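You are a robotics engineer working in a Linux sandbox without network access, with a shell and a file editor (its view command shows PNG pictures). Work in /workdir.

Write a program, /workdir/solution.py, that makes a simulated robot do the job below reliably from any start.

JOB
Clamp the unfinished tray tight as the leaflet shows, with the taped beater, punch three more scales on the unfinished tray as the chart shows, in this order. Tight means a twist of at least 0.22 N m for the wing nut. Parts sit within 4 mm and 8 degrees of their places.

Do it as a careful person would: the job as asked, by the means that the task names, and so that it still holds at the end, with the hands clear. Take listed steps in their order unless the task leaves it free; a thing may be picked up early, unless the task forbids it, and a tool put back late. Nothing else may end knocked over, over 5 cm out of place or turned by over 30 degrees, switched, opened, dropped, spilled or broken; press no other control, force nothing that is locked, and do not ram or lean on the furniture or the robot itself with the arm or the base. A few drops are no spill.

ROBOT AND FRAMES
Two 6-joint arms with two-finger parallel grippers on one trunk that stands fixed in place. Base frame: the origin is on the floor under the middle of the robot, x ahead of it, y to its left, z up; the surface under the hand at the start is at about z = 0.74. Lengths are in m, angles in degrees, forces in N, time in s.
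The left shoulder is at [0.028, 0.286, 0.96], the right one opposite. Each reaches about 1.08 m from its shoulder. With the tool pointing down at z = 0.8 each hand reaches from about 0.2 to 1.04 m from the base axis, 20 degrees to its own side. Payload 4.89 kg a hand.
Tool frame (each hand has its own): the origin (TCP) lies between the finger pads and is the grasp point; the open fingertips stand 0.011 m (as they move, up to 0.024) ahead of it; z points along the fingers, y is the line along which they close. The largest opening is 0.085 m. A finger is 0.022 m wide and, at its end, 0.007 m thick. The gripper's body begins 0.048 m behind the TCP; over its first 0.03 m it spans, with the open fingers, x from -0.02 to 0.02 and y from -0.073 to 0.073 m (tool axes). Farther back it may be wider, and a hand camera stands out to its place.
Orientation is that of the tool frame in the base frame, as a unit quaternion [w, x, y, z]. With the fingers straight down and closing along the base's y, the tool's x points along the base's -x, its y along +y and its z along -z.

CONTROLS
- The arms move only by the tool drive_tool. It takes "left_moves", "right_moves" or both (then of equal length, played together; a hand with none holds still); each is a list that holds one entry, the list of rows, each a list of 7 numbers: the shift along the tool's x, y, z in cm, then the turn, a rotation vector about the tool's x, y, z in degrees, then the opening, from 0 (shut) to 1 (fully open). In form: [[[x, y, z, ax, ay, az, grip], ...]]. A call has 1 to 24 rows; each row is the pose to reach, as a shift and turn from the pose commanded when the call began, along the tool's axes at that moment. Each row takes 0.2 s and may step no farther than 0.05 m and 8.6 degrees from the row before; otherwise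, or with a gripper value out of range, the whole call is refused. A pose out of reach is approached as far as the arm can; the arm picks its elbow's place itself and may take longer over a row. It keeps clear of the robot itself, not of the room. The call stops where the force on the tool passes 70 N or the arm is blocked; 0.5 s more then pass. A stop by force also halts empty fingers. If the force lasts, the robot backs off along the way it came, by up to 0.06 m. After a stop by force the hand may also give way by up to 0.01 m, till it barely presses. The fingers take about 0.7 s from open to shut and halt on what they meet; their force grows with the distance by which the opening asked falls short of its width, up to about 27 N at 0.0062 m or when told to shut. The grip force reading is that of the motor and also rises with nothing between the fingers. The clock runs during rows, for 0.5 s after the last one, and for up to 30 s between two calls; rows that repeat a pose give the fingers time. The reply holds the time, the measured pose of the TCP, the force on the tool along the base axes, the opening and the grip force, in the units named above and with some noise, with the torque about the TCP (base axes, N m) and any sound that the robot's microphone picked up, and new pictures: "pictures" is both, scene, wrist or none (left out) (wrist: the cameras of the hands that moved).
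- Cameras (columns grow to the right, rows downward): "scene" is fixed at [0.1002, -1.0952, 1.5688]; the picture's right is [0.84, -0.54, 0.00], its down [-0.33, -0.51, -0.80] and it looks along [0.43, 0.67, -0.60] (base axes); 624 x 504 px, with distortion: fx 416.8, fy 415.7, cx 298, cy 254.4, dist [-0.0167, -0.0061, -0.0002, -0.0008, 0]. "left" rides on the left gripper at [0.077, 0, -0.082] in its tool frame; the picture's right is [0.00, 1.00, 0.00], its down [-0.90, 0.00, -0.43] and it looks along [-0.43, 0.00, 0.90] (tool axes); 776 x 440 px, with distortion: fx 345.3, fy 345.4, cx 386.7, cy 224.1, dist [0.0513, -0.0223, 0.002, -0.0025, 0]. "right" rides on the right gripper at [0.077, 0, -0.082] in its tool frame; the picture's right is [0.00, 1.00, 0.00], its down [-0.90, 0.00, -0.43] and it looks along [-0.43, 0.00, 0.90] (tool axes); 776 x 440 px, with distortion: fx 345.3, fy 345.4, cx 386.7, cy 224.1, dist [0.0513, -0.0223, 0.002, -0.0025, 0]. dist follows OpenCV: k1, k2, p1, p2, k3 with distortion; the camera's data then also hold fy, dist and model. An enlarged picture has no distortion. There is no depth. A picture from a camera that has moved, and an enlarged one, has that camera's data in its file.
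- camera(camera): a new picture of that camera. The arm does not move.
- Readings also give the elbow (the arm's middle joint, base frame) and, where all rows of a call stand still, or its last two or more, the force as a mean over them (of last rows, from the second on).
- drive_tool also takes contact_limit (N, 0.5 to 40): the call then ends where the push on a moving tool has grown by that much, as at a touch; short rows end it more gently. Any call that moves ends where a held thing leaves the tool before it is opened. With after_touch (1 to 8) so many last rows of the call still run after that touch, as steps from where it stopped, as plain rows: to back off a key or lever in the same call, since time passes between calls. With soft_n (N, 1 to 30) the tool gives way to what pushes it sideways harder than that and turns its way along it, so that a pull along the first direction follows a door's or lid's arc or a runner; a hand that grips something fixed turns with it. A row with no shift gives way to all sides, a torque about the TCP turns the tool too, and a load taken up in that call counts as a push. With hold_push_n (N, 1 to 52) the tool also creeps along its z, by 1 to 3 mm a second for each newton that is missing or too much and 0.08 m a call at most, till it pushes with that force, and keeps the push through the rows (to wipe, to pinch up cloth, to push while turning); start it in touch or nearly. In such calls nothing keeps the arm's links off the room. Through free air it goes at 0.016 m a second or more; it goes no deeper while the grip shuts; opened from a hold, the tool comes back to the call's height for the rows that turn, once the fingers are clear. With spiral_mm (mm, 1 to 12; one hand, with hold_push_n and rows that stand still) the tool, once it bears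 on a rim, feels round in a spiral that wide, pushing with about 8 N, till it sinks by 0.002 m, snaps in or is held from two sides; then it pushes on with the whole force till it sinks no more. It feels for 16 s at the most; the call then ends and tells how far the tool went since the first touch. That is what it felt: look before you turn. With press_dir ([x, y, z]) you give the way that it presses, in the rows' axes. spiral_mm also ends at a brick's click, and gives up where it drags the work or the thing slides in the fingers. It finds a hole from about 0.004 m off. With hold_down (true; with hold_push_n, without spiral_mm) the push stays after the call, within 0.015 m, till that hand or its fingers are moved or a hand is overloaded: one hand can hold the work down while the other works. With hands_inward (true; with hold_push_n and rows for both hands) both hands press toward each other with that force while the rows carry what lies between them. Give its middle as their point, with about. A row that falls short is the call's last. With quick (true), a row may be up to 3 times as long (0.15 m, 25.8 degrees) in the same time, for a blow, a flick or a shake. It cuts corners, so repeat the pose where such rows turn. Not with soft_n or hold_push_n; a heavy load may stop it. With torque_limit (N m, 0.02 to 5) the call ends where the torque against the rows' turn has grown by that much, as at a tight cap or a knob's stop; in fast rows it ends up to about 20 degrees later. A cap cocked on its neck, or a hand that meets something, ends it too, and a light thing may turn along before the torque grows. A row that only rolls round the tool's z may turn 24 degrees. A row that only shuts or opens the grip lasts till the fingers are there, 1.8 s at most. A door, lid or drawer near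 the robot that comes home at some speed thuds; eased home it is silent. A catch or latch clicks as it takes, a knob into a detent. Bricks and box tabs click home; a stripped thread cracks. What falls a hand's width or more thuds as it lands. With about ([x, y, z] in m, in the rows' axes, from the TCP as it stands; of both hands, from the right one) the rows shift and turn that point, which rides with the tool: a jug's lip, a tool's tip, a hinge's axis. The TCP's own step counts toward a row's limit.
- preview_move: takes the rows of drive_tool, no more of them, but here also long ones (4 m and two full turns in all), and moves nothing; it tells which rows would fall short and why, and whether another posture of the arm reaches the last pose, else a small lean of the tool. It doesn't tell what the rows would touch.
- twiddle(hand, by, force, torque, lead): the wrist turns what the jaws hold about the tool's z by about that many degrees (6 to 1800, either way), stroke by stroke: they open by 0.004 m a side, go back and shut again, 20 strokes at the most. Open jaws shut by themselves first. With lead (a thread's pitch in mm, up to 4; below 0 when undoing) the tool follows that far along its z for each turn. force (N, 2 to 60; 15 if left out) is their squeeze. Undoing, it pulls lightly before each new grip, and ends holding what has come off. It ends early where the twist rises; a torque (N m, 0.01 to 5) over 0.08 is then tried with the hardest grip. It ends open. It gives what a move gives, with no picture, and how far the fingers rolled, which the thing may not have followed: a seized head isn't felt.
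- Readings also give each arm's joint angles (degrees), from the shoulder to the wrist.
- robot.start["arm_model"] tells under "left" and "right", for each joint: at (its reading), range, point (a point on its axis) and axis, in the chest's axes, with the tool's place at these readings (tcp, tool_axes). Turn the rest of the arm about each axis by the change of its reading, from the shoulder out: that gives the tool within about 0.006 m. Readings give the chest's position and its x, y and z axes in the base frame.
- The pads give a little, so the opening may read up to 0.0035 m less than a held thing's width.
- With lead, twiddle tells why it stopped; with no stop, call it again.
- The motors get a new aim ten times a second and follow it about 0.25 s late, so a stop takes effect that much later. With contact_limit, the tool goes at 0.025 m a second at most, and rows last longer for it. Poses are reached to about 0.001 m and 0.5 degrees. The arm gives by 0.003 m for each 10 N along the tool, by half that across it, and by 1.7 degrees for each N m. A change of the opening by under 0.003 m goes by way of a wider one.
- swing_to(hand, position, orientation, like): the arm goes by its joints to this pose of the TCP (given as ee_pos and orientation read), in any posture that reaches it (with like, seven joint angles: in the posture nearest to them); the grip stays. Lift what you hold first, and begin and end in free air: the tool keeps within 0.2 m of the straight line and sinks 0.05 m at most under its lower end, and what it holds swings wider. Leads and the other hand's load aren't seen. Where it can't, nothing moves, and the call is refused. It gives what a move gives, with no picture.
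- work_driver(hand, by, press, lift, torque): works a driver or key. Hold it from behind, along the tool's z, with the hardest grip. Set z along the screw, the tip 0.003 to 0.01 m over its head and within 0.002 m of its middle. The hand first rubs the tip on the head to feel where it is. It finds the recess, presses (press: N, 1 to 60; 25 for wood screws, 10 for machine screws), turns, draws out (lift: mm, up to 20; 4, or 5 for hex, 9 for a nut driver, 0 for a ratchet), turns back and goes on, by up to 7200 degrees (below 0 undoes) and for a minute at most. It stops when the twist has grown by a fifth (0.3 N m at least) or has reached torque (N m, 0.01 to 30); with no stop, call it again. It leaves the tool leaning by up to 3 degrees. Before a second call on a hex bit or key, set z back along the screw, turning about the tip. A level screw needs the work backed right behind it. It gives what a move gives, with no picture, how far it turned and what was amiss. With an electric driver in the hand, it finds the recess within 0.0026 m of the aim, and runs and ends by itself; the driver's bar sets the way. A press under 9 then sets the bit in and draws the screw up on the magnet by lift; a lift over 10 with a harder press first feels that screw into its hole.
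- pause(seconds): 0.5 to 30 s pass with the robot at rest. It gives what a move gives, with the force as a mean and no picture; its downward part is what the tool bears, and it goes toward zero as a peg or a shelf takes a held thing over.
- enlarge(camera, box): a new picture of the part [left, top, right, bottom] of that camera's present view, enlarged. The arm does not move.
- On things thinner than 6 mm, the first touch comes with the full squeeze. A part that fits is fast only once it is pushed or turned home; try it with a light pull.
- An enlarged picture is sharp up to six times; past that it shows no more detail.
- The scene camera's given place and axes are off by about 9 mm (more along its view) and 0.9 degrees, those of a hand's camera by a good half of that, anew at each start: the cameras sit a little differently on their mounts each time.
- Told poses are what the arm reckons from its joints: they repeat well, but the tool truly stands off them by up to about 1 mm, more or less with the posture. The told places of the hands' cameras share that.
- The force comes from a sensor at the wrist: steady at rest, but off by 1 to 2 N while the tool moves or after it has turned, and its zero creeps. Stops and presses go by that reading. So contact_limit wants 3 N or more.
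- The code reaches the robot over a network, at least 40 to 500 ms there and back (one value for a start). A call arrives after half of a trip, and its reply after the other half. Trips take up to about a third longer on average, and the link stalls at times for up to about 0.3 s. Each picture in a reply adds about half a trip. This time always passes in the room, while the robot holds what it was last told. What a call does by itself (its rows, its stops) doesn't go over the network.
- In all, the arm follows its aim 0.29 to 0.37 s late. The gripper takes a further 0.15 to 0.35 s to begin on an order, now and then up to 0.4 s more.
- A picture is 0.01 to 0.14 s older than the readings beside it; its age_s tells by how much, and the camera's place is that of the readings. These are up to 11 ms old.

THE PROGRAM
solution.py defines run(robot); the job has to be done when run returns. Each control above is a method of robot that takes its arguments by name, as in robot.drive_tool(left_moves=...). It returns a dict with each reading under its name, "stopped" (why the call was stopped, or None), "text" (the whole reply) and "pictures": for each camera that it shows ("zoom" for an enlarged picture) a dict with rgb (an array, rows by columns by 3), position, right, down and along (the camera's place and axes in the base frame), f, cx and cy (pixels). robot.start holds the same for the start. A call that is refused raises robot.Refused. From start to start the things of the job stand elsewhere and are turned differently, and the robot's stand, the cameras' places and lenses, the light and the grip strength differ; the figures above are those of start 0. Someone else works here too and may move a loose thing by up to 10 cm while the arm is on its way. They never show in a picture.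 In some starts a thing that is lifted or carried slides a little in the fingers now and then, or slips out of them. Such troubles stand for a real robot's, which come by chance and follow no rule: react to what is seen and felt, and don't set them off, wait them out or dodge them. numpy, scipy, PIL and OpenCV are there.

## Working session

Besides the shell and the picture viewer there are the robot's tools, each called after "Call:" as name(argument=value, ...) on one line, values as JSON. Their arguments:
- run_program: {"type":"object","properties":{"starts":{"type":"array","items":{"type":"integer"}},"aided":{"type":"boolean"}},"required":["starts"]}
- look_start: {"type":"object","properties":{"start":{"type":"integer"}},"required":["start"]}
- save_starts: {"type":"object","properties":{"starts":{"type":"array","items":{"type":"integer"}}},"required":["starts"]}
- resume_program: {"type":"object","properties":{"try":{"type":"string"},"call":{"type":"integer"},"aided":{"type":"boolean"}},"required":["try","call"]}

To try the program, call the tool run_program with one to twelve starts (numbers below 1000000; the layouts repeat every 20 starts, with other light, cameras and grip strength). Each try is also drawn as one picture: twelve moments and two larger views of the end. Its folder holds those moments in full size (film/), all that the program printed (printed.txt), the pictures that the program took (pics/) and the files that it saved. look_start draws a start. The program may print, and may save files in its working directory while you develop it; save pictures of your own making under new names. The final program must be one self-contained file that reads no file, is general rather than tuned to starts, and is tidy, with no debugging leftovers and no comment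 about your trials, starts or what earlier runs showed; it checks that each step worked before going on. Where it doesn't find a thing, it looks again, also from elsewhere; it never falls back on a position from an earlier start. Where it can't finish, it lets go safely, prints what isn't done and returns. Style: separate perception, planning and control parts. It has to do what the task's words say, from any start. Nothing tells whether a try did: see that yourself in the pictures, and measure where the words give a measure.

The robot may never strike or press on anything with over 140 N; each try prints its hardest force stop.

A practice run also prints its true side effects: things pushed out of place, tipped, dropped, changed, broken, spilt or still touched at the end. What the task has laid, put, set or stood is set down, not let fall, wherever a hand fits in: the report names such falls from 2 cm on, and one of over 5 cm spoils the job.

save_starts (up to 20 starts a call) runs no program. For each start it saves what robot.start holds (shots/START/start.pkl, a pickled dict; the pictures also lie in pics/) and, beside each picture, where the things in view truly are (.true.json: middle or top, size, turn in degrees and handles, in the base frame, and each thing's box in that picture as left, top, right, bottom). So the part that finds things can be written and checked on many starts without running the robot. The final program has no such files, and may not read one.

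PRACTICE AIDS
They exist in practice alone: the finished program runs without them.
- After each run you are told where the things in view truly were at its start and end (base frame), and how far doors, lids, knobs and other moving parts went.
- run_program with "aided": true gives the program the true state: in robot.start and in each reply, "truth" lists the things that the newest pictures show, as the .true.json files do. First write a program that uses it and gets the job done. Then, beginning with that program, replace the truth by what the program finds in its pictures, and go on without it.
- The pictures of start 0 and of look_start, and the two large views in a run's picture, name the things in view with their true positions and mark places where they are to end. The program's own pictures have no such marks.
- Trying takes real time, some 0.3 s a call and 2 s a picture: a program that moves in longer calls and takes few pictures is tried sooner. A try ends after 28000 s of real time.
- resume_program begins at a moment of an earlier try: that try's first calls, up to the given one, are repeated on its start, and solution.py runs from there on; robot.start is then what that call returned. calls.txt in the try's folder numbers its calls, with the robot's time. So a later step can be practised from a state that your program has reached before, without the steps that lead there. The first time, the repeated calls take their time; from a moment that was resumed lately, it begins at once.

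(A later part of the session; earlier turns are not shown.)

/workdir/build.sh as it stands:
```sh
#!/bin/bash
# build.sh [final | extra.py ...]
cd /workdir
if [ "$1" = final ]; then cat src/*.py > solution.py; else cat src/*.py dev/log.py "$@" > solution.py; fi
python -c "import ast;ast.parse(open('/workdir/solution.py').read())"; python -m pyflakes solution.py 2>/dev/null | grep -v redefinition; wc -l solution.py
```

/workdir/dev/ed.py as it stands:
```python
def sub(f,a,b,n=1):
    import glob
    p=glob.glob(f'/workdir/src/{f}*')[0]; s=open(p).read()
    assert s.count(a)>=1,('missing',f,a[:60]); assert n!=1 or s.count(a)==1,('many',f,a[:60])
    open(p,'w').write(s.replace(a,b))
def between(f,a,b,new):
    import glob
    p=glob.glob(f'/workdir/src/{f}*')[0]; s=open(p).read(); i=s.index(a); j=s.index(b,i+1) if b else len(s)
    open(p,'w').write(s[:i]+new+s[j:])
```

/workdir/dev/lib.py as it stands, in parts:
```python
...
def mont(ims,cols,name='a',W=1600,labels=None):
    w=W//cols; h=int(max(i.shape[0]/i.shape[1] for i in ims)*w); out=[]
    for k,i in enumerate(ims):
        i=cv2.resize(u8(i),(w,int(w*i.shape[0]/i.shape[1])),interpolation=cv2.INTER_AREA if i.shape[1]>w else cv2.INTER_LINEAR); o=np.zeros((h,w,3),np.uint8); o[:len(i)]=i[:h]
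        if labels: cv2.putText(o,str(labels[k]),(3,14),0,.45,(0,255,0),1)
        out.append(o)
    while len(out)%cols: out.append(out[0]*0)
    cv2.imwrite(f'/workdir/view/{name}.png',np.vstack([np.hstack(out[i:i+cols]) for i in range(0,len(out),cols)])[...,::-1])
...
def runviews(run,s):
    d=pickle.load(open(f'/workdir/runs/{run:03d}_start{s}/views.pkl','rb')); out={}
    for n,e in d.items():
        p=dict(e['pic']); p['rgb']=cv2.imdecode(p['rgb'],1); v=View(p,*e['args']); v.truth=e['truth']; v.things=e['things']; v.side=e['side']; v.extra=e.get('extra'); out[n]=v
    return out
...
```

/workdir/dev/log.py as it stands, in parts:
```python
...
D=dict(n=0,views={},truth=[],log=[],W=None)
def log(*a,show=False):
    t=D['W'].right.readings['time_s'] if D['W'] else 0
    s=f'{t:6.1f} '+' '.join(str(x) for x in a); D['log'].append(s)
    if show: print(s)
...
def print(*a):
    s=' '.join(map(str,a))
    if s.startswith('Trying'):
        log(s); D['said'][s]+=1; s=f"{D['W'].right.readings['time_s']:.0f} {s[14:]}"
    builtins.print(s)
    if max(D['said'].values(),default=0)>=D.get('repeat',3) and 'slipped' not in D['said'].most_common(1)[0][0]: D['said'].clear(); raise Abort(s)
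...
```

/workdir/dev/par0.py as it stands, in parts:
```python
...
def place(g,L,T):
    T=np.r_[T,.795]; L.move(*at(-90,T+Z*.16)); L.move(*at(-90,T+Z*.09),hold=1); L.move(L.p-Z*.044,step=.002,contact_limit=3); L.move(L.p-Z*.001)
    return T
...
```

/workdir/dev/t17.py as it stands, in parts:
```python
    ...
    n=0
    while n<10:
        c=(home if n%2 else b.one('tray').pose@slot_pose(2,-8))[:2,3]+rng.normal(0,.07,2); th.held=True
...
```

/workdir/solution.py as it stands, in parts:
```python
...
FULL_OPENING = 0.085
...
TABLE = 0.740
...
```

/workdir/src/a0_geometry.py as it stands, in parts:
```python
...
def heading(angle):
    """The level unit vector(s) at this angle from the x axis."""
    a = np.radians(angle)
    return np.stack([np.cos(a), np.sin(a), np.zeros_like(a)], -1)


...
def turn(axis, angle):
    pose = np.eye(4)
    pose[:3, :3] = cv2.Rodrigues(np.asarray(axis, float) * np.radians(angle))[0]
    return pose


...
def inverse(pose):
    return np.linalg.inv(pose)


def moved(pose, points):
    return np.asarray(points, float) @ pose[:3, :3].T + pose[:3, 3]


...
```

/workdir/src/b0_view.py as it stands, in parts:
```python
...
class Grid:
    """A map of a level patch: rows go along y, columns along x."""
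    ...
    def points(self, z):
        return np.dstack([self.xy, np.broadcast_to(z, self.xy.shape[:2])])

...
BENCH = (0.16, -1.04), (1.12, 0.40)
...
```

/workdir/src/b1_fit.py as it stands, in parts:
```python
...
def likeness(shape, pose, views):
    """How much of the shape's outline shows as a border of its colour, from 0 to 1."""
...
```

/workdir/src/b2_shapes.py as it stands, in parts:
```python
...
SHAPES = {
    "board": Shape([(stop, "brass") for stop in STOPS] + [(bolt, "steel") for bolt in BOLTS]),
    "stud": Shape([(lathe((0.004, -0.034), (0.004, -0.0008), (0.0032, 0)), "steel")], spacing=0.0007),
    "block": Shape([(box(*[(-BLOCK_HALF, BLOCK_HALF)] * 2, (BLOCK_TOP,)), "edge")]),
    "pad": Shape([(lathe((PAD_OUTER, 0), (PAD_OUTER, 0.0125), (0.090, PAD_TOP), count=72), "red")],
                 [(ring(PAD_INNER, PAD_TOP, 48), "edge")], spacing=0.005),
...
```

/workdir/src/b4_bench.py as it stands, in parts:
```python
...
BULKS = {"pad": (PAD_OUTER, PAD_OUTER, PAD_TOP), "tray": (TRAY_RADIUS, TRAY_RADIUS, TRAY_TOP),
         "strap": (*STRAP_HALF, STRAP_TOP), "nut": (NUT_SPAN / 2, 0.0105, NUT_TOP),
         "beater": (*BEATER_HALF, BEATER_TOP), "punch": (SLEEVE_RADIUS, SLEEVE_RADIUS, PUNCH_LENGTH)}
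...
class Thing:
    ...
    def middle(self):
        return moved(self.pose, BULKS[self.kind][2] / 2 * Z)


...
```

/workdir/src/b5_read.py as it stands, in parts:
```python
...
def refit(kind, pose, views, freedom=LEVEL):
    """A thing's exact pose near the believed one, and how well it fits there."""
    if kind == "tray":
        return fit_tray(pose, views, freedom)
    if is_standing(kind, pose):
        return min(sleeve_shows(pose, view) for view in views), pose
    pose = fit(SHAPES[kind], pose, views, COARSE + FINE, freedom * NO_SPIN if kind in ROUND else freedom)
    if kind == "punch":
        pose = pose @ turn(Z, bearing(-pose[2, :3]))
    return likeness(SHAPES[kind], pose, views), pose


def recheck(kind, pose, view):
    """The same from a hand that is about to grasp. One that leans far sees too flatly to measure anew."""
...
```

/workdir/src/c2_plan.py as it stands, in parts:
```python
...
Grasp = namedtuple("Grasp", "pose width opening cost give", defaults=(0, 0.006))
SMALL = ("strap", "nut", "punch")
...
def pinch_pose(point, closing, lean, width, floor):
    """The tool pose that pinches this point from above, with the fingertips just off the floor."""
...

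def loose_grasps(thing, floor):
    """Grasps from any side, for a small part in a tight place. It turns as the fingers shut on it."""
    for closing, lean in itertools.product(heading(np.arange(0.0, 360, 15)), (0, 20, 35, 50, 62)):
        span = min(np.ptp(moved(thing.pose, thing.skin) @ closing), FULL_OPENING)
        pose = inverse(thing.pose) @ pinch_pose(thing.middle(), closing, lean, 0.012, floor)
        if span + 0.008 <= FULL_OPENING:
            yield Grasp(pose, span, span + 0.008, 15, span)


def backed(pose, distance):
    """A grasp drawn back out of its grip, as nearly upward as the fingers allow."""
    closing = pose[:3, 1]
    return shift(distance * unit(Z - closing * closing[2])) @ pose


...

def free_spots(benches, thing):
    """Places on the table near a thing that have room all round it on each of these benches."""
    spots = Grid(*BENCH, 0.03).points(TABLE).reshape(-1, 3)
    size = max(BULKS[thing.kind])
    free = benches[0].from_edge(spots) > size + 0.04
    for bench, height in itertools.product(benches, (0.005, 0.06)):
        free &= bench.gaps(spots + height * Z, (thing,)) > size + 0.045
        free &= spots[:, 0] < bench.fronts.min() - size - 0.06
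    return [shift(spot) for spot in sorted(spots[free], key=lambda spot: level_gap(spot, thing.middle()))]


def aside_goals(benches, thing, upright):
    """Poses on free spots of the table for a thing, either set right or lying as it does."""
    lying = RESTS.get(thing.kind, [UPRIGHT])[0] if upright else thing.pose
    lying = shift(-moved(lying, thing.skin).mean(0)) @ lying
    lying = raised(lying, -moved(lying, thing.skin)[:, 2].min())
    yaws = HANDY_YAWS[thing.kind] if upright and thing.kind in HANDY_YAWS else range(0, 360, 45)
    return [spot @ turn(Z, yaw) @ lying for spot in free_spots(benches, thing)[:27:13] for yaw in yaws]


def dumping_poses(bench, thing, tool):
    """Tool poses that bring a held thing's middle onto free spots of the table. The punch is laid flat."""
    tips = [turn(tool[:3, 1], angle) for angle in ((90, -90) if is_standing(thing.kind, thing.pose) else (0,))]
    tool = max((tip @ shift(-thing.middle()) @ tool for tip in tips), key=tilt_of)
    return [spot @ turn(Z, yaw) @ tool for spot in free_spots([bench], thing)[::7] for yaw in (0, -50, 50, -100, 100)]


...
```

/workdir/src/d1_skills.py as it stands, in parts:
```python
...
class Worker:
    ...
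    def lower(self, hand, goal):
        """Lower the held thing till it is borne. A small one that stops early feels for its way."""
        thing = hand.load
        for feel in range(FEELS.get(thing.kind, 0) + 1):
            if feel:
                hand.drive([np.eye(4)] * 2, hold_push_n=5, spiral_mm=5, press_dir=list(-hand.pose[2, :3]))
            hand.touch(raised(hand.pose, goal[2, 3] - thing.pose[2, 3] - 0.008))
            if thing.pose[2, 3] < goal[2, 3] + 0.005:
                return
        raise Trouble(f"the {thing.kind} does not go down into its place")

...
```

```bash
cd /workdir/dev; export OMP_NUM_THREADS=1; cat > e.py <<'E'
from ed import *
sub('c2','''def free_spots(benches, thing):
    """Places on the table near a thing that have room all round it on each of these benches."""
    spots = Grid(*BENCH, 0.03).points(TABLE).reshape(-1, 3)
    size = max(BULKS[thing.kind])
''','''def free_spots(benches, thing, size):
    """Places on the table near a thing that have room for this size on each of these benches."""
    spots = Grid(*BENCH, 0.03).points(TABLE).reshape(-1, 3)
''')
sub('c2','''    return [spot @ turn(Z, yaw) @ lying for spot in free_spots(benches, thing)[:27:13] for yaw in yaws]''',
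'''    spots = free_spots(benches, thing, max(BULKS[thing.kind]))[:27:13]
    return [spot @ turn(Z, yaw) @ lying for spot in spots for yaw in yaws]''')
sub('c2','''    return [spot @ turn(Z, yaw) @ tool for spot in free_spots([bench], thing)[::7] for yaw in (0, -50, 50, -100, 100)]''',
'''    spots = free_spots([bench], thing, np.ptp(thing.skin, axis=0).max() / 2)[::5]
    return [spot @ turn(Z, yaw) @ tool for spot in spots for yaw in (0, -50, 50, -100, 100, -150, 150)]''')
E
python e.py; sed -i 's/while n<10/while n<int(os.environ.get("N",10))/' t17.py; N=0 python t17.py 1 2 6 7 9 11 14 13 15| grep dump; cat ../src/d2_clamp.py; tail -n +12 ../runs/044_start1/log.txt | cut -c1-150 | grep -v touch | tail -42
```

```text
2 dump block [ 0.21 -0.13] 0s; 2 dump tray [-0.04 -0.31] 1s; 
6 dump block [ 0.19 -0.16] 0s; 6 dump tray [-0.06 -0.31] 0s; 
7 dump block [ 0.23 -0.1 ] 0s; 7 dump tray [-0.05 -0.31] 0s; 
9 dump block [ 0.22 -0.1 ] 1s; 9 dump tray [-0.06 -0.29] 1s; 
11 dump block [ 0.23 -0.09] 0s; 11 dump tray [ 0.23 -0.09] 1s; 
14 dump block [ 0.23 -0.08] 0s; 14 dump tray [-0.05 -0.3 ] 1s; 
13 dump block [ 0.23 -0.08] 0s; 13 dump tray [-0.05 -0.29] 1s; 
15 dump block [0.24 0.01] 0s; 15 dump tray [-0.04 -0.29] 1s; 
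# ---- Clamping the tray -----------------------------------------------------------------

THREAD_START, NUT_SEAT, THREAD_PITCH = -0.0152, -0.0227, 0.00125
FORK_PLAY = 44
TIGHT = 0.42


def rolls(angle, step):
    return [turn(Z, part) for part in np.linspace(0, angle, int(np.ceil(abs(angle) / step)) + 1)[1:]]


def screwed(nut, angle):
    """A nut's pose after it has been turned clockwise by this angle."""
    return raised(nut, -THREAD_PITCH * angle / 360) @ turn(Z, -angle)


class Clamping:
    """The leaflet's steps: the pad, the tray, two straps, two wing nuts."""

    def __init__(self, worker):
        self.worker, self.bench, self.hand = worker, worker.bench, worker.right
        self.tray_seat = self.bench.board @ shift(0, 0, BOARD_TOP + PAD_TOP) @ turn(Z, -90)
        self.nuts = []

    def seats(self, kind, stud):
        stud = shift(place_of(stud)) @ turn(Z, yaw_of(self.bench.board) + 90)
        if kind == "strap":
            return any_yaw(raised(stud, HEEL_TOP - STUD_TOP), 180)
        return any_yaw(raised(stud, THREAD_START), 30)

    def lay_pad(self):
        goals = any_yaw(raised(self.bench.board, BOARD_TOP), 30)
        self.worker.persist(self.worker.bring, self.bench.one("pad"), goals, 0.003, 16)

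    def keep_in_reach(self, part):
        """Lay a part aside if the tray, once it is on the pad, would leave no room to take it."""
        if part.lost:
            self.worker.search(self.hand, part)
        later = self.worker.scene(self.hand).after({self.bench.one("tray"): self.tray_seat})
        if plan_transfer(later, self.hand.arm, part, self.seats(part.kind, self.bench.studs[0])):
            return True
        self.worker.lay_aside(part, [self.bench, later])
        return False

    def seat_tray(self, tray):
        """Set the tray on the pad, then push it to the very middle with the fingertips at its rim."""
        hand, middle = self.hand, place_of(self.tray_seat)
        if not self.worker.bring(tray, [self.tray_seat], 0.011, 5):
            return False
        if not is_near(tray.pose, self.tray_seat, 0.0016, 5):
            for way in heading(np.arange(45.0, 360, 90)):
                if (place_of(tray.pose) - middle) @ way > 0.0008:
                    rim = middle + (TRAY_RADIUS + 0.0092) * way + (TRAY_TOP + 0.015) * Z
                    goal = hand_pose(rim, wrap(bearing(way), 180))
                    hand.opening = 0.002
                    self.worker.travel(hand, shift(0.016 * way) @ goal)
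                    hand.touch(goal, 15.0, 0.002)
                    hand.move(shift(0.008 * way) @ goal, shift(0.008 * way + HOVER * Z) @ goal)
            self.worker.inspect(hand, tray, self.tray_seat)
        return not tray.lost and is_near(tray.pose, self.tray_seat, 0.002, 5)

    def lay_tray(self):
        for part in self.bench.all("nut") + self.bench.all("strap"):
            self.worker.persist(self.keep_in_reach, part)
        self.worker.persist(self.seat_tray, self.bench.one("tray"), tries=10)

    def fit_pair(self, kind, angle):
        """Put one part of this kind over each stud, the left one on the left."""
        parts = sorted(self.bench.all(kind), key=lambda part: -part.pose[1, 3])
        for part, stud in zip(parts, self.bench.studs):
            self.worker.persist(self.worker.bring, part, self.seats(kind, stud), 0.003, angle)
        return parts

    def lay_straps(self):
        self.fit_pair("strap", 6)

    def start_nuts(self):
        self.nuts = list(zip(self.fit_pair("nut", 16), self.bench.studs))

    def over_nut(self, nut, stud, offset, lowest):
        """The upright hand on the stud's axis at the nut's height, turned by offset from its wings."""
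        ahead = bearing(place_of(stud) - self.hand.arm.base) - 15
        yaw = ahead + lowest + (yaw_of(nut.pose) + offset - ahead - lowest) % 180
        return hand_pose((*stud[:2, 3], nut.pose[2, 3] + 0.0285), yaw), yaw - ahead - lowest

    def reach_nut(self, nut, stud, offset, lowest, opening):
        """See how the wings stand and bring the open fingers down round them."""
        hand = self.hand
        hand.opening = 0.06
        self.worker.travel(hand, raised(self.over_nut(nut, stud, offset, lowest)[0], HOVER))
        score, pose = wing_pose(nut.pose, hand.view(nut.middle(), 0.045))
        if score < 0.3:
            raise Trouble("the wing nut is not to be seen on its stud")
        nut.pose = pose
        goal, stroke = self.over_nut(nut, stud, offset, lowest)
        hand.opening = opening
        hand.move(raised(goal, 0.03), step=0.04)
        if hand.touch(goal, 8.0, 0.004):
            raise Trouble("the fingers met the wing nut")
        return stroke

    def run_down(self, nut, stud):
        """Turn a nut by half turns, pinched by its wing tips, till it all but bears on its strap."""
        hand = self.hand
        stroke = self.reach_nut(nut, stud, 90, -90, 0.058)
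        back = [shift(0, 0, THREAD_PITCH * angle / 360) @ turn(Z, -angle) for angle in np.linspace(0, 180, 9)]
        hand.grip(0)
        while hand.width > 0.04:
            left = (nut.pose[2, 3] - stud[2, 3] - NUT_SEAT) / THREAD_PITCH * 360
            before, stroke = hand.pose, np.clip(left, 1, stroke)
            stiff = hand.drive(rolls(stroke, 23), torque_limit=0.45)
            turned = apart(before, hand.pose)[1]
            nut.pose = screwed(nut.pose, turned)
            if stiff or left - turned < 10:
                break
            stroke = 180
            hand.drive(back + back[-1:] * 2, [0.058] * 10 + [0])
        hand.grip(0.058)
        hand.move(raised(hand.pose, 0.04))
        return nut.pose[2, 3] - stud[2, 3] < NUT_SEAT + THREAD_PITCH / 2

    def tighten(self, nut, stud, most):
        """Turn a nut by this angle at most, the fingers a fork behind its wings. Gives the twist felt."""
        hand = self.hand
        most = min(self.reach_nut(nut, stud, 0, -20, 0.028) + 125, FORK_PLAY + most)
        first = hand.arm.attitude(hand.pose)[2]
        hand.drive(rolls(30, 15) + [turn(Z, 30)] * 2)
        idle = hand.reading("ft_torque")[2]
        hand.drive(rolls(most - 30, max(2.2, (most - 30) / 23)), torque_limit=0.2)
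        for _ in range(30):
            hand.drive([turn(Z, 2)] * 3)
            twist, turned = hand.reading("ft_torque")[2] - idle, first - hand.arm.attitude(hand.pose)[2]
            if twist >= TIGHT or turned > most:
                break
        nut.pose = screwed(nut.pose, max(turned - FORK_PLAY, 0))
        hand.drive(rolls(-30, 15))
        hand.move(raised(hand.pose, 0.04))
        return twist

    def tighten_nuts(self):
        """Bring both nuts down, then tighten them in turns, a little at a time, so that the tray stays level."""
        for nut in self.nuts:
            self.worker.persist(self.run_down, *nut, tries=4)
        twists = [TIGHT / 2] * 2
        for nut in self.nuts[::-1] * 8:
            twists.append(self.tighten(*nut, 100 if max(twists[-2:]) < 0.08 else 35))
            if min(twists[-3:]) >= TIGHT:
                return self.worker.persist(self.tray_sits, self.bench.one("tray"), tries=2)
        raise Trouble("the wing nuts do not come tight")

    def tray_sits(self, tray):
        self.worker.inspect(self.hand, tray, self.tray_seat)
        return not tray.lost and is_near(tray.pose, self.tray_seat, 0.004, 8)


 155.2 search 57 pad (686.9,-359.8,740.0 y0.0 t0.0) err[-0.1  0.2  0. ] yaw-176.0 tilt 0.0/0 
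 161.7  confirm 59 pad 0.87 (687.7,-360.2,740.0 y0.0 t0.0) err[ 0.7 -0.2  0. ] yaw-176.0 tilt 0.0/0 
 168.5 take 62 pad (688.2,-425.8,763.4 y-179.7 t180.0) w 0.0525 cost 0 
 173.7  load 65 pad slid [ 0.5 -0.4  0. ] 0.0 err[-0.4 -0.4 -0.7] yaw-175.7 tilt 0.1/0
 175.7    call 67 ['contact_limit'] stopped in row 12 (right hand): the force on the tool changed by as much as was asked; the commanded pose now  
 182.2  confirm 70 pad 0.86 (456.1,-230.5,770.0 y-0.0 t0.0) err[ 0.1 -0.5  0. ] yaw-176.0 tilt 0.0/0 
 182.2 put 70 (454.9,-230.0,770.0 y-0.0 t0.0) 
 187.5  confirm 72 nut 0.89 (279.5,-402.2,740.0 y8.1 t0.0) err[ 0.5 -0.2  0.2] yaw0.1 tilt 0.0/0 
 193.8 take 75 nut (302.4,-399.6,776.7 y-171.9 t169.8) w 0.006 cost 5 
 199.8  load 78 nut slid [ 0.1 -0.8  0. ] 0.0 err[ 0.5 -0.9 -0.1] yaw0.0 tilt 0.3/0
 201.9    call 80 ['contact_limit'] stopped in row 6 (right hand): the force on the tool changed by as much as was asked; the commanded pose now l 
 207.6  confirm 83 nut 0.85 (369.6,-709.4,740.0 y-45.2 t0.0) err[-0.4 -0.4  0.2] yaw-0.2 tilt 0.0/0 
 207.6 put 83 (370.0,-710.0,740.0 y-45.0 t0.0) 
 217.2  confirm 86 strap 0.87 (291.5,-262.2,740.0 y98.1 t0.0) err[-0.5 -0.2  0. ] yaw0.1 tilt 0.0/0 
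 225.2 take 90 strap (291.4,-259.2,767.9 y98.0 t169.9) w 0.0425 cost 0 !the fingers did not close on the strap as they should
 225.2 Trying again: the fingers did not close on the strap as they should.
 252.1  inspect 102 strap 0.92 (318.4,-187.6,740.0 y107.1 t0.0) err[-0.6  0.4  0. ] yaw0.1 tilt 0.0/0 
 252.1 search 102 strap (318.4,-187.6,740.0 y107.1 t0.0) err[-0.6  0.4  0. ] yaw0.1 tilt 0.0/0 
 257.9  confirm 104 strap 0.81 (318.5,-187.9,740.0 y107.1 t0.0) err[-0.5  0.1  0. ] yaw0.1 tilt 0.0/0 
 262.7    call 107 [] stopped in row 1 (right hand): the force on the tool passed its limit at 70 N (the readings are from after the 
 264.6 take 107 strap (321.1,-187.4,775.7 y179.9 t179.8) w 0.0013 cost 15 
 264.6    call 108 [] stopped in row 2 (right hand): the held thing left the tool; the commanded pose is now the measured one 
 267.5 put 109 (430.0,-830.0,740.0 y45.0 t0.0) !the strap slipped out of the fingers
 267.5 Trying again: the strap slipped out of the fingers.
 292.9  inspect 121 strap 0.93 (321.0,-189.4,740.0 y107.7 t0.0) err[ 0.  -0.4  0. ] yaw0.7 tilt 0.0/0 
 292.9 search 121 strap (321.0,-189.4,740.0 y107.7 t0.0) err[ 0.  -0.4  0. ] yaw0.7 tilt 0.0/0 
 298.3  confirm 123 strap 0.88 (321.3,-189.6,740.0 y107.5 t0.0) err[ 0.3 -0.6  0. ] yaw0.5 tilt 0.0/0 
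 303.1    call 126 [] stopped in row 1 (right hand): the held thing left the tool; the commanded pose is now the measured one 
 307.5 take 127 strap (322.4,-188.7,776.1 y179.7 t179.9) w 0.078 cost 15 !the fingers did not close on the strap as they should
 307.5 Trying again: the fingers did not close on the strap as they should.
 330.8  inspect 138 strap 0.92 (323.1,-193.0,740.0 y106.5 t0.0) err[-0.9  0.   0. ] yaw0.5 tilt 0.0/0 
 330.8 search 138 strap (323.1,-193.0,740.0 y106.5 t0.0) err[-0.9  0.   0. ] yaw0.5 tilt 0.0/0 
 336.3  confirm 140 strap 0.81 (323.7,-193.2,740.0 y106.5 t0.0) err[-0.3 -0.2  0. ] yaw0.5 tilt 0.0/0 
 341.0    call 143 [] stopped in row 1 (right hand): the force on the tool passed its limit at 70 N (the readings are from after the 
 345.9 take 144 strap (323.5,-192.7,776.0 y179.9 t180.0) w 0.0788 cost 15 !the fingers did not close on the strap as they should
 345.9 Trying again: the fingers did not close on the strap as they should.
 345.9 == checkpoint lay_tray 144
 345.9 ABORT
 345.9 end calls 144 cpu 58
```

```bash
cd /workdir/dev; export OMP_NUM_THREADS=1; head -1 ../runs/044_start1/log.txt | cut -c1-420; sed -n '87,92p;105,108p;124,127p' ../runs/044_start1/calls.txt | cut -c1-260; grep touch ../runs/044_start1/log.txt | tail -4; cat > t16.py <<'E'
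from lib import *
V=runviews(44,1); ks=[k for k in V if 86<=k<=104]; print([(t['name'],t['centre']) for t in V[104].truth if 'strap' in t['name']])
mont([V[k].rgb for k in (86,ks[2],104)],3,labels=(86,ks[2],104))
E
python t16.py
```

```text
  45.4 survey None punch(638.2,-69.2,748.0 y0.1 t0.0) tray(622.5,-679.5,740.0 y-94.2 t0.0) pad(686.5,-352.5,740.0 y-3.1 t0.0) beater(593.5,44.4,740.0 y-16.4 t0.0) strap(291.6,-261.7,740.0 y98.2 t0.0) strap(302.0,-113.1,740.0 y-154.9 t0.0) nut(278.3,-402.2,740.0 y7.7 t0.0) nut(338.6,51.5,740.0 y63.4 t0.0) fronts [0.361 0.591]
87 219.3 s drive_tool
88 221.9 s drive_tool
89 223.6 s drive_tool
90 225.2 s drive_tool
91 227.1 s drive_tool
92 233.2 s drive_tool
105 260.0 s drive_tool
106 262.7 s drive_tool
107 264.6 s drive_tool
108 265.8 s drive_tool
124 300.5 s drive_tool
125 303.1 s drive_tool
126 305.7 s drive_tool
127 307.5 s drive_tool
 221.9   touch False left [ 0.4 -0.9 -0.2] F [-0.4 -0.4  0.2]
 262.7   touch False left [0.6 0.2 0.1] F [-0.3 -0.1  0.4]
 303.1   touch False left [-0.1 -0.   0.4] F [-0.2 -0.1  0.3]
 341.0   touch False left [ 0.   0.4 -0.5] F [ 0.1 -0.2  0. ]
[('clamp strap', [0.303, -0.113, 0.746]), ('clamp strap', [0.319, -0.188, 0.746])]
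```

View /workdir/view/a.png

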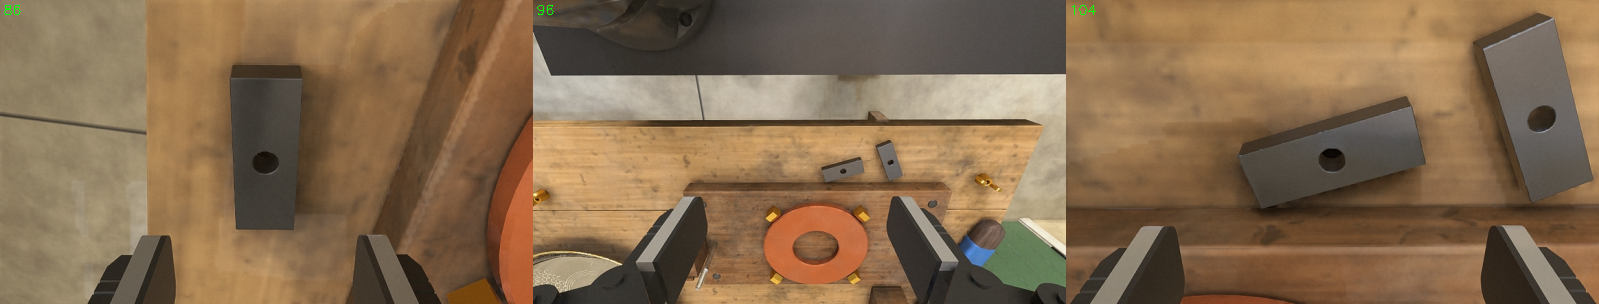

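```bash
cd /workdir; grep -B9 -A9 'Trying again: the pad does not' runs/044_start5/log.txt | cut -c1-140; echo; grep -B3 -A2 'Trying again: the beater is no' runs/044_start9/log.txt | cut -c1-140
```

```text
 142.4  confirm 61 punch 0.74 (689.4,-19.5,748.0 y-44.9 t0.0) err[-0.6  1.5  0. ] yaw-134.9 tilt 0.0/2 
 142.4 put 61 (689.4,-19.5,748.0 y-44.9 t0.0) 
 156.2  confirm 64 pad 0.88 (720.3,-182.0,740.0 y-1.9 t0.0) err[ 0.3 -0.   0. ] yaw-138.9 tilt 0.0/0 
 160.3   touch False left [ 0.  -0.   0.2] F [ 0.3 -0.5 -0.2]
 162.4 take 67 pad (718.0,-248.0,763.7 y178.2 t179.5) w 0.0519 cost 0 
 167.0  load 70 pad slid [ 1.9 -0.4  0. ] 0.0 err[-1.5  0.7  4.9] yaw-141.7 tilt 0.2/3
 168.6    call 72 ['contact_limit'] stopped in row 10 (right hand): the force on the tool changed by as much as was asked; the commanded pos
 171.3   touch True left [-0.3 -0.1 13.8] F [ 0.7 -0.1 -2.1]
 171.3 put 72 (504.9,-179.8,770.0 y-0.0 t0.0) !the pad does not go down into its place
 171.3 Trying again: the pad does not go down into its place.
 184.2    call 77 ['contact_limit'] stopped in row 17 (right hand): the force on the tool changed by as much as was asked; the commanded pos
 188.3   touch True left [ 0.   0.  34.5] F [ 0.5 -0.5 -1.7]
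 209.4  inspect 89 pad 0.95 (431.0,-619.7,740.0 y-0.5 t0.0) err[1.  0.3 0. ] yaw-142.5 tilt 0.0/0 
 209.4 search 89 pad (431.0,-619.7,740.0 y-0.5 t0.0) err[1.  0.3 0. ] yaw-142.5 tilt 0.0/0 
 217.3  confirm 91 pad 0.87 (430.6,-620.0,740.0 y-0.5 t0.0) err[0.6 0.  0. ] yaw-142.5 tilt 0.0/0 
 221.4   touch False left [ 0.1 -0.4 -0.2] F [-0.4  0.   0.3]
 223.5 take 94 pad (477.7,-574.0,763.5 y134.7 t179.7) w 0.0519 cost 0 
 232.3  load 98 pad slid [0.2 1.  0. ] 0.0 err[ 0.1 -0.1 -0.6] yaw-142.7 tilt 0.1/0
 233.9    call 100 ['contact_limit'] stopped in row 13 (right hand): the force on the tool changed by as much as was asked; the commanded po

 757.0  confirm 281 beater 0.44 (642.0,137.8,740.0 y168.4 t0.0) err[-2.  -0.2  0. ] yaw0.4 tilt 0.0/0 !the beater is no longer where it was
 757.0 take 281 beater (596.5,163.9,822.4 y168.4 t166.2) w 0.0698 cost 5 !the beater is no longer where it was
 757.0 == checkpoint tools281 281
 757.0 Trying again: the beater is no longer where it was.
 785.5  inspect 292 beater 0.44 LOST err[-2.  -0.2  0. ] yaw0.4 tilt 0.0/0 
 797.0  inspect 296 beater 0.50 (643.0,138.1,740.0 y168.0 t0.0) err[-1.   0.1  0. ] yaw0.0 tilt 0.0/0 
--
 836.1  confirm 310 beater 0.34 (610.0,-770.0,740.0 y45.0 t0.0) err[-3. -2.  0.] yaw0.0 tilt 0.0/0 !the beater is no longer where it was
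 836.1 put 310 (610.0,-770.0,740.0 y45.0 t0.0) !the beater is no longer where it was
 836.1 == checkpoint tools310 310
 836.1 Trying again: the beater is no longer where it was.
 867.6  inspect 322 beater 0.60 (614.4,-767.4,740.0 y44.8 t0.0) err[1.4 0.6 0. ] yaw-0.2 tilt 0.0/0 
 867.6 search 322 beater (614.4,-767.4,740.0 y44.8 t0.0) err[1.4 0.6 0. ] yaw-0.2 tilt 0.0/0 
```

```bash
cd /workdir/dev; export OMP_NUM_THREADS=1; cat > e.py <<'E'
from ed import *
between('c2','def loose_grasps','def backed','''def loose_grasps(thing, floor):
    """Grasps from any side, for a small part in a tight place. It turns as the fingers shut on it."""
    skin = moved(thing.pose, thing.skin) - thing.middle()
    for closing, lean in itertools.product(heading(np.arange(0.0, 360, 15)), (0, 20, 35, 50, 62)):
        span = np.ptp(skin[abs(skin @ np.cross(closing, Z)) < 0.014 + lean / 1500] @ closing)
        if span + 0.008 <= FULL_OPENING:
            pose = pinch_pose(thing.middle(), closing, lean, max(span - 0.02, 0.012), floor)
            yield Grasp(inverse(thing.pose) @ pose, span, span + 0.008, 15, span - 0.003)


''')
sub('d1','goal[2, 3] + 0.005:','goal[2, 3] + (0.005 if thing.kind in SMALL else 0.009):')
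sub('b5','''    return likeness(SHAPES[kind], pose, views), pose


def recheck''','''    shapes = (kind, "tape") if kind == "beater" else (kind,)
    return np.mean([likeness(SHAPES[shape], pose, views) for shape in shapes]), pose


def recheck''')
E
python e.py; cat >> log.py <<'E'
_rs=read_spin
def read_spin(p,v):
    r=_rs(p,v); log(' spin',D['n'],r); D['views'][D['n']]['extra']=dict(spin=r); return r
E
cd ..; ./build.sh; python -c "import solution"
```

```text
2356 solution.py
```

Call:
run_program(starts=[40,41,42,43,44,45,46,47,49,50,52,53], aided=true)

```text
start 40: the program ran to its end; ended at 1278 s after 536 calls; force stops 0; side effects: none; picture: runs/045_start40/film.png
truly, at the start (base frame, m): ring pad middle [0.689, -0.206, 0.747], turned -168.0 degrees; unfinished tray middle [0.706, -0.603, 0.761], turned 170.0 degrees; clamp strap middle [0.312, -0.109, 0.746], turned 55.0 degrees; clamp strap middle [0.43, -0.456, 0.746], turned -36.0 degrees; wing nut middle [0.288, -0.004, 0.753], turned -156.0 degrees; wing nut middle [0.29, -0.404, 0.753], turned -140.0 degrees; taped beater middle [0.53, 0.135, 0.755], turned -3.0 degrees; orange punch middle [0.639, 0.03, 0.796], turned 0.0 degrees; clamping leaflet middle [0.916, -0.116, 0.873], turned -90.0 degrees
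truly, at the end (base frame, m): ring pad middle [0.454, -0.128, 0.777], turned -165.0 degrees; unfinished tray middle [0.455, -0.13, 0.805], turned -89.0 degrees; clamp strap middle [0.455, 0.049, 0.832], turned 90.0 degrees; clamp strap middle [0.455, -0.31, 0.832], turned -90.0 degrees; wing nut middle [0.455, 0.049, 0.851], turned 116.0 degrees; wing nut middle [0.455, -0.309, 0.851], turned -167.0 degrees; taped beater middle [0.533, 0.154, 0.755], turned -3.0 degrees
truly, parts that move: light switch rocker turns from -7 (shut) to 7 (open) degrees: 7 at the start, 7 to 7 on the way, 7 at the end
266 the strap slipped out of the fingers.
792 the beater is no longer where it was.
The tray is clamped and three scales are punched.
1278.2 end calls 536 cpu 83

start 41: the program ran to its end; ended at 1057 s after 466 calls; force stops 0; side effects: none; picture: runs/045_start41/film.png
truly, at the start (base frame, m): ring pad middle [0.687, -0.353, 0.747], turned 176.0 degrees; unfinished tray middle [0.623, -0.68, 0.761], turned -95.0 degrees; clamp strap middle [0.303, -0.113, 0.746], turned -155.0 degrees; clamp strap middle [0.292, -0.262, 0.746], turned -82.0 degrees; wing nut middle [0.34, 0.051, 0.753], turned 64.0 degrees; wing nut middle [0.279, -0.402, 0.753], turned -172.0 degrees; taped beater middle [0.594, 0.044, 0.755], turned -16.0 degrees; orange punch middle [0.639, -0.07, 0.796], turned 0.0 degrees
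truly, at the end (base frame, m): ring pad middle [0.455, -0.23, 0.777], turned 180.0 degrees; unfinished tray middle [0.455, -0.229, 0.805], turned -90.0 degrees; clamp strap middle [0.456, -0.052, 0.832], turned -90.0 degrees; clamp strap middle [0.455, -0.408, 0.832], turned -90.0 degrees; wing nut middle [0.455, -0.051, 0.851], turned 86.0 degrees; wing nut middle [0.455, -0.409, 0.851], turned 53.0 degrees; taped beater middle [0.596, 0.044, 0.755], turned -16.0 degrees
The tray is clamped and three scales are punched.
1057.0 end calls 466 cpu 64

start 42: the program ran to its end; ended at 475 s after 216 calls; force stops 0; side effects: none; picture: runs/045_start42/film.png
truly, at the start (base frame, m): ring pad middle [0.737, -0.149, 0.747], turned -91.0 degrees; unfinished tray middle [0.557, -0.542, 0.761], turned 91.0 degrees; clamp strap middle [0.375, -0.044, 0.746], turned -86.0 degrees; clamp strap middle [0.332, -0.238, 0.746], turned 92.0 degrees; wing nut middle [0.321, 0.199, 0.753], turned -148.0 degrees; wing nut middle [0.505, -0.337, 0.753], turned -8.0 degrees; taped beater middle [0.54, 0.183, 0.755], turned 167.0 degrees; orange punch middle [0.689, 0.08, 0.796], turned 0.0 degrees
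truly, at the end (base frame, m): ring pad middle [0.504, -0.08, 0.777], turned -89.0 degrees; unfinished tray middle [0.506, -0.08, 0.805], turned -89.0 degrees; clamp strap middle [0.459, -0.799, 0.746], turned -135.0 degrees; clamp strap middle [0.505, 0.098, 0.832], turned 90.0 degrees; wing nut middle [0.699, -0.26, 0.753], turned 179.0 degrees; wing nut middle [0.505, -0.337, 0.753], turned -8.0 degrees; taped beater middle [0.54, 0.183, 0.755], turned 167.0 degrees
Giving up: it did not work in several tries.
Not done: lay the straps, start the wing nuts, tighten the wing nuts, punch the first scale, punch the second scale, punch the third scale, put the tools back.
 475.1 end calls 216 cpu 51

start 43: the program ran to its end; ended at 1029 s after 459 calls; force stops 0; side effects: none; picture: runs/045_start43/film.png
truly, at the start (base frame, m): ring pad middle [0.781, -0.31, 0.747], turned 35.0 degrees; unfinished tray middle [0.746, -0.667, 0.761], turned 164.0 degrees; clamp strap middle [0.496, -0.48, 0.746], turned 20.0 degrees; clamp strap middle [0.399, -0.279, 0.746], turned 11.0 degrees; wing nut middle [0.397, -0.091, 0.753], turned 86.0 degrees; wing nut middle [0.411, -0.418, 0.753], turned 104.0 degrees; taped beater middle [0.663, 0.094, 0.755], turned -4.0 degrees; orange punch middle [0.739, -0.02, 0.796], turned 0.0 degrees
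truly, at the end (base frame, m): ring pad middle [0.556, -0.18, 0.777], turned 39.0 degrees; unfinished tray middle [0.555, -0.179, 0.805], turned -92.0 degrees; clamp strap middle [0.555, -0.359, 0.832], turned 90.0 degrees; clamp strap middle [0.555, -0.001, 0.832], turned 90.0 degrees; wing nut middle [0.555, -0.001, 0.851], turned 83.0 degrees; wing nut middle [0.555, -0.359, 0.851], turned 52.0 degrees; taped beater middle [0.662, 0.094, 0.755], turned -3.0 degrees
The tray is clamped and three scales are punched.
1029.4 end calls 459 cpu 67

start 44: the program ran to its end; ended at 1490 s after 658 calls; force stops 0; side effects: bench punch tipped; picture: runs/045_start44/film.png
truly, at the start (base frame, m): ring pad middle [0.689, -0.284, 0.747], turned -87.0 degrees; unfinished tray middle [0.648, -0.727, 0.761], turned -83.0 degrees; clamp strap middle [0.296, -0.08, 0.746], turned 115.0 degrees; clamp strap middle [0.307, -0.179, 0.746], turned -76.0 degrees; wing nut middle [0.269, 0.073, 0.753], turned -85.0 degrees; wing nut middle [0.435, -0.464, 0.753], turned 100.0 degrees; taped beater middle [0.493, 0.098, 0.755], turned 5.0 degrees; orange punch middle [0.639, -0.02, 0.796], turned 0.0 degrees
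truly, at the end (base frame, m): ring pad middle [0.456, -0.18, 0.777], turned -90.0 degrees; unfinished tray middle [0.455, -0.181, 0.805], turned -90.0 degrees; clamp strap middle [0.456, -0.002, 0.832], turned 90.0 degrees; clamp strap middle [0.455, -0.358, 0.832], turned -90.0 degrees; wing nut middle [0.455, -0.001, 0.851], turned -94.0 degrees; wing nut middle [0.455, -0.359, 0.851], turned 52.0 degrees; taped beater middle [0.491, 0.118, 0.755], turned 5.0 degrees
truly, parts that move: light switch rocker turns from -7 (shut) to 7 (open) degrees: 7 at the start, 7 to 7 on the way, 7 at the end
115 the pad slipped out of the fingers.
811 the punch slipped out of the fingers.
1053 the punch is nowhere to be seen.
1273 the punch is nowhere to be seen.
1486 the punch is nowhere to be seen.
Not done: punch the first scale, punch the second scale, punch the third scale, put the tools back.
1490.0 ABORT
1490.0 end calls 658 cpu 106

start 45: the program ran to its end; ended at 1002 s after 440 calls; force stops 0; side effects: none; picture: runs/045_start45/film.png
truly, at the start (base frame, m): ring pad middle [0.72, -0.182, 0.747], turned 137.0 degrees; unfinished tray middle [0.747, -0.68, 0.761], turned -122.0 degrees; clamp strap middle [0.352, -0.114, 0.746], turned 168.0 degrees; clamp strap middle [0.349, -0.346, 0.746], turned -88.0 degrees; wing nut middle [0.339, 0.009, 0.753], turned 149.0 degrees; wing nut middle [0.393, -0.466, 0.753], turned -131.0 degrees; taped beater middle [0.577, 0.122, 0.755], turned 2.0 degrees; orange punch middle [0.689, -0.02, 0.796], turned 0.0 degrees
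truly, at the end (base frame, m): ring pad middle [0.506, -0.18, 0.777], turned 138.0 degrees; unfinished tray middle [0.505, -0.181, 0.805], turned -91.0 degrees; clamp strap middle [0.505, -0.001, 0.832], turned -90.0 degrees; clamp strap middle [0.505, -0.359, 0.832], turned -90.0 degrees; wing nut middle [0.505, -0.001, 0.851], turned 87.0 degrees; wing nut middle [0.505, -0.359, 0.851], turned -162.0 degrees; taped beater middle [0.576, 0.122, 0.755], turned 2.0 degrees
The tray is clamped and three scales are punched.
1002.1 end calls 440 cpu 60

start 46: the program ran to its end; ended at 1502 s after 683 calls; force stops 1, the hardest at 70 N; side effects: bench punch is still touched; picture: runs/045_start46/film.png
truly, at the start (base frame, m): ring pad middle [0.611, -0.135, 0.747], turned -169.0 degrees; unfinished tray middle [0.606, -0.553, 0.761], turned -1.0 degrees; clamp strap middle [0.266, 0.054, 0.746], turned 89.0 degrees; clamp strap middle [0.256, -0.152, 0.746], turned -132.0 degrees; wing nut middle [0.241, 0.139, 0.753], turned -39.0 degrees; wing nut middle [0.36, -0.362, 0.753], turned -7.0 degrees; taped beater middle [0.392, 0.229, 0.755], turned -1.0 degrees; orange punch middle [0.589, 0.08, 0.796], turned 0.0 degrees; clamping leaflet middle [0.841, -0.055, 0.873], turned -92.0 degrees
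truly, at the end (base frame, m): ring pad middle [0.405, -0.081, 0.777], turned -169.0 degrees; unfinished tray middle [0.405, -0.08, 0.805], turned -92.0 degrees; clamp strap middle [0.405, 0.098, 0.832], turned 90.0 degrees; clamp strap middle [0.406, -0.258, 0.832], turned 90.0 degrees; wing nut middle [0.405, 0.099, 0.851], turned -64.0 degrees; wing nut middle [0.405, -0.259, 0.851], turned 51.0 degrees; taped beater middle [0.392, 0.228, 0.755], turned -1.0 degrees; orange punch middle [0.591, 0.081, 0.898], turned 134.0 degrees; clamping leaflet middle [0.841, -0.055, 0.873], turned -92.0 degrees
truly, parts that move: light switch rocker turns from -7 (shut) to 7 (open) degrees: 7 at the start, 7 to 7 on the way, 7 at the end
167 the strap slipped out of the fingers.
744 the beater slipped out of the fingers.
1057 the beater slipped out of the fingers.
1149 the punch has slid in the fingers.
1254 the punch slipped out of the fingers.
1320 the punch slipped out of the fingers.
1383 the punch is not held as it should be.
1447 the punch slipped out of the fingers.
1501.9 ABORT
1501.9 end calls 683 cpu 99

start 47: the program ran to its end; ended at 1502 s after 634 calls; force stops 0; side effects: none; picture: runs/045_start47/film.png
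truly, at the start (base frame, m): ring pad middle [0.677, -0.089, 0.747], turned -70.0 degrees; unfinished tray middle [0.629, -0.572, 0.761], turned -153.0 degrees; clamp strap middle [0.291, 0.023, 0.746], turned -90.0 degrees; clamp strap middle [0.281, -0.15, 0.746], turned -34.0 degrees; wing nut middle [0.296, 0.118, 0.753], turned 125.0 degrees; wing nut middle [0.373, -0.381, 0.753], turned 102.0 degrees; taped beater middle [0.521, 0.182, 0.755], turned -14.0 degrees; orange punch middle [0.639, 0.08, 0.796], turned 0.0 degrees
truly, at the end (base frame, m): ring pad middle [0.455, -0.08, 0.777], turned -69.0 degrees; unfinished tray middle [0.455, -0.08, 0.805], turned -92.0 degrees; clamp strap middle [0.455, 0.1, 0.832], turned -90.0 degrees; clamp strap middle [0.455, -0.258, 0.832], turned -90.0 degrees; wing nut middle [0.455, 0.099, 0.851], turned 82.0 degrees; wing nut middle [0.455, -0.259, 0.851], turned 55.0 degrees; taped beater middle [0.504, -0.538, 0.829], turned -20.0 degrees; orange punch middle [0.642, 0.078, 0.796], turned 135.0 degrees; clamping leaflet middle [0.92, -0.104, 0.873], turned -88.0 degrees
880 the punch slipped out of the fingers.
1244 the beater slipped out of the fingers.
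1397 the beater slipped out of the fingers.
1502.2 ABORT
1502.2 end calls 634 cpu 92

start 49: the program ran to its end; ended at 599 s after 251 calls; force stops 0; side effects: none; picture: runs/045_start49/film.png
truly, at the start (base frame, m): ring pad middle [0.772, -0.169, 0.747], turned 14.0 degrees; unfinished tray middle [0.792, -0.557, 0.761], turned -144.0 degrees; clamp strap middle [0.518, -0.408, 0.746], turned 141.0 degrees; clamp strap middle [0.425, -0.388, 0.746], turned 179.0 degrees; wing nut middle [0.393, -0.143, 0.753], turned -111.0 degrees; wing nut middle [0.379, -0.334, 0.753], turned 161.0 degrees; taped beater middle [0.644, 0.138, 0.755], turned 168.0 degrees; orange punch middle [0.739, 0.03, 0.796], turned 0.0 degrees
truly, at the end (base frame, m): ring pad middle [0.555, -0.13, 0.777], turned 16.0 degrees; unfinished tray middle [0.554, -0.13, 0.805], turned -90.0 degrees; clamp strap middle [0.555, -0.308, 0.832], turned 90.0 degrees; clamp strap middle [0.554, 0.049, 0.832], turned -93.0 degrees; wing nut middle [0.729, -0.164, 0.753], turned -78.0 degrees; wing nut middle [0.379, -0.334, 0.753], turned 161.0 degrees; taped beater middle [0.644, 0.138, 0.755], turned 168.0 degrees
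truly, parts that move: light switch rocker turns from -7 (shut) to 7 (open) degrees: 7 at the start, 7 to 7 on the way, 7 at the end
104 the fingers met something on their way to the pad.
288 the strap slipped out of the fingers.
483 the nut slipped out of the fingers.
572 there is no way to take the nut.
572 there is no way to take the nut.
572 there is no way to take the nut.
Not done: start the wing nuts, tighten the wing nuts, punch the first scale, punch the second scale, punch the third scale, put the tools back.
 598.7 ABORT
 598.7 end calls 251 cpu 120

start 50: the program ran to its end; ended at 670 s after 306 calls; force stops 0; side effects: none; picture: runs/045_start50/film.png
truly, at the start (base frame, m): ring pad middle [0.688, -0.345, 0.747], turned -95.0 degrees; unfinished tray middle [0.75, -0.693, 0.761], turned -165.0 degrees; clamp strap middle [0.285, -0.216, 0.746], turned 39.0 degrees; clamp strap middle [0.284, -0.293, 0.746], turned -18.0 degrees; wing nut middle [0.309, -0.132, 0.753], turned 91.0 degrees; wing nut middle [0.372, -0.528, 0.753], turned 5.0 degrees; taped beater middle [0.477, 0.047, 0.755], turned -5.0 degrees; orange punch middle [0.639, -0.07, 0.796], turned 0.0 degrees
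truly, at the end (base frame, m): unfinished tray middle [0.455, -0.229, 0.805], turned -92.0 degrees; clamp strap middle [0.455, -0.05, 0.832], turned 87.0 degrees; clamp strap middle [0.456, -0.409, 0.832], turned -90.0 degrees; wing nut middle [0.813, -0.216, 0.753], turned 69.0 degrees; wing nut middle [0.372, -0.528, 0.753], turned 5.0 degrees; taped beater middle [0.477, 0.047, 0.755], turned -5.0 degrees
truly, parts that move: light switch rocker turns from -7 (shut) to 7 (open) degrees: 7 at the start, 7 to 7 on the way, 7 at the end
385 the strap slipped out of the fingers.
634 the nut slipped out of the fingers.
657 there is no way to take the nut.
662 there is no way to take the nut.
662 there is no way to take the nut.
Not done: start the wing nuts, tighten the wing nuts, punch the first scale, punch the second scale, punch the third scale, put the tools back.
 669.6 ABORT
 669.6 end calls 306 cpu 99

start 52: the program ran to its end; ended at 856 s after 358 calls; force stops 0; side effects: bench punch tipped; picture: runs/045_start52/film.png
truly, at the start (base frame, m): ring pad middle [0.794, -0.092, 0.747], turned -71.0 degrees; unfinished tray middle [0.866, -0.556, 0.761], turned -145.0 degrees; clamp strap middle [0.409, -0.212, 0.746], turned 165.0 degrees; clamp strap middle [0.407, -0.107, 0.746], turned 129.0 degrees; wing nut middle [0.406, 0.024, 0.753], turned 84.0 degrees; wing nut middle [0.391, -0.301, 0.753], turned -14.0 degrees; taped beater middle [0.663, 0.21, 0.755], turned 1.0 degrees; orange punch middle [0.739, 0.08, 0.796], turned 0.0 degrees
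truly, at the end (base frame, m): ring pad middle [0.555, -0.08, 0.777], turned -70.0 degrees; unfinished tray middle [0.554, -0.079, 0.805], turned -89.0 degrees; clamp strap middle [0.555, -0.26, 0.832], turned -90.0 degrees; clamp strap middle [0.555, 0.098, 0.832], turned -89.0 degrees; wing nut middle [0.555, 0.099, 0.851], turned 83.0 degrees; wing nut middle [0.555, -0.259, 0.851], turned -126.0 degrees; taped beater middle [0.611, -0.531, 0.755], turned -20.0 degrees
truly, parts that move: light switch rocker turns from -7 (shut) to 7 (open) degrees: 7 at the start, 7 to 7 on the way, 7 at the end
101 the pad is no longer where it was.
802 the punch is not held as it should be.
Not done: punch the first scale, punch the second scale, punch the third scale, put the tools back.
EXC check_punch_grip KeyError(<<run_path>.Hand object at 0x7f6821911a90>)
 856.0 end calls 358 cpu 65

start 53: the program ran to its end; ended at 1403 s after 606 calls; force stops 0; side effects: bench punch tipped; picture: runs/045_start53/film.png
truly, at the start (base frame, m): ring pad middle [0.698, -0.252, 0.747], turned 85.0 degrees; unfinished tray middle [0.758, -0.577, 0.761], turned -81.0 degrees; clamp strap middle [0.283, -0.02, 0.746], turned 38.0 degrees; clamp strap middle [0.307, -0.371, 0.746], turned 32.0 degrees; wing nut middle [0.295, 0.118, 0.753], turned 107.0 degrees; wing nut middle [0.43, -0.437, 0.753], turned 95.0 degrees; taped beater middle [0.43, 0.19, 0.755], turned 178.0 degrees; orange punch middle [0.639, 0.03, 0.796], turned 0.0 degrees
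truly, at the end (base frame, m): 
truly, parts that move: light switch rocker turns from -7 (shut) to 7 (open) degrees: 7 at the start, 7 to 7 on the way, 7 at the end
141 the fingers did not close on the strap as they should.
906 the beater slipped out of the fingers.
1006 the punch slipped out of the fingers.
1168 the punch is not held as it should be.
1287 the punch is not held as it should be.
1375 the punch is not held as it should be.
Not done: punch the second scale, punch the third scale, put the tools back.
1403.3 ABORT
1403.3 end calls 606 cpu 86
```

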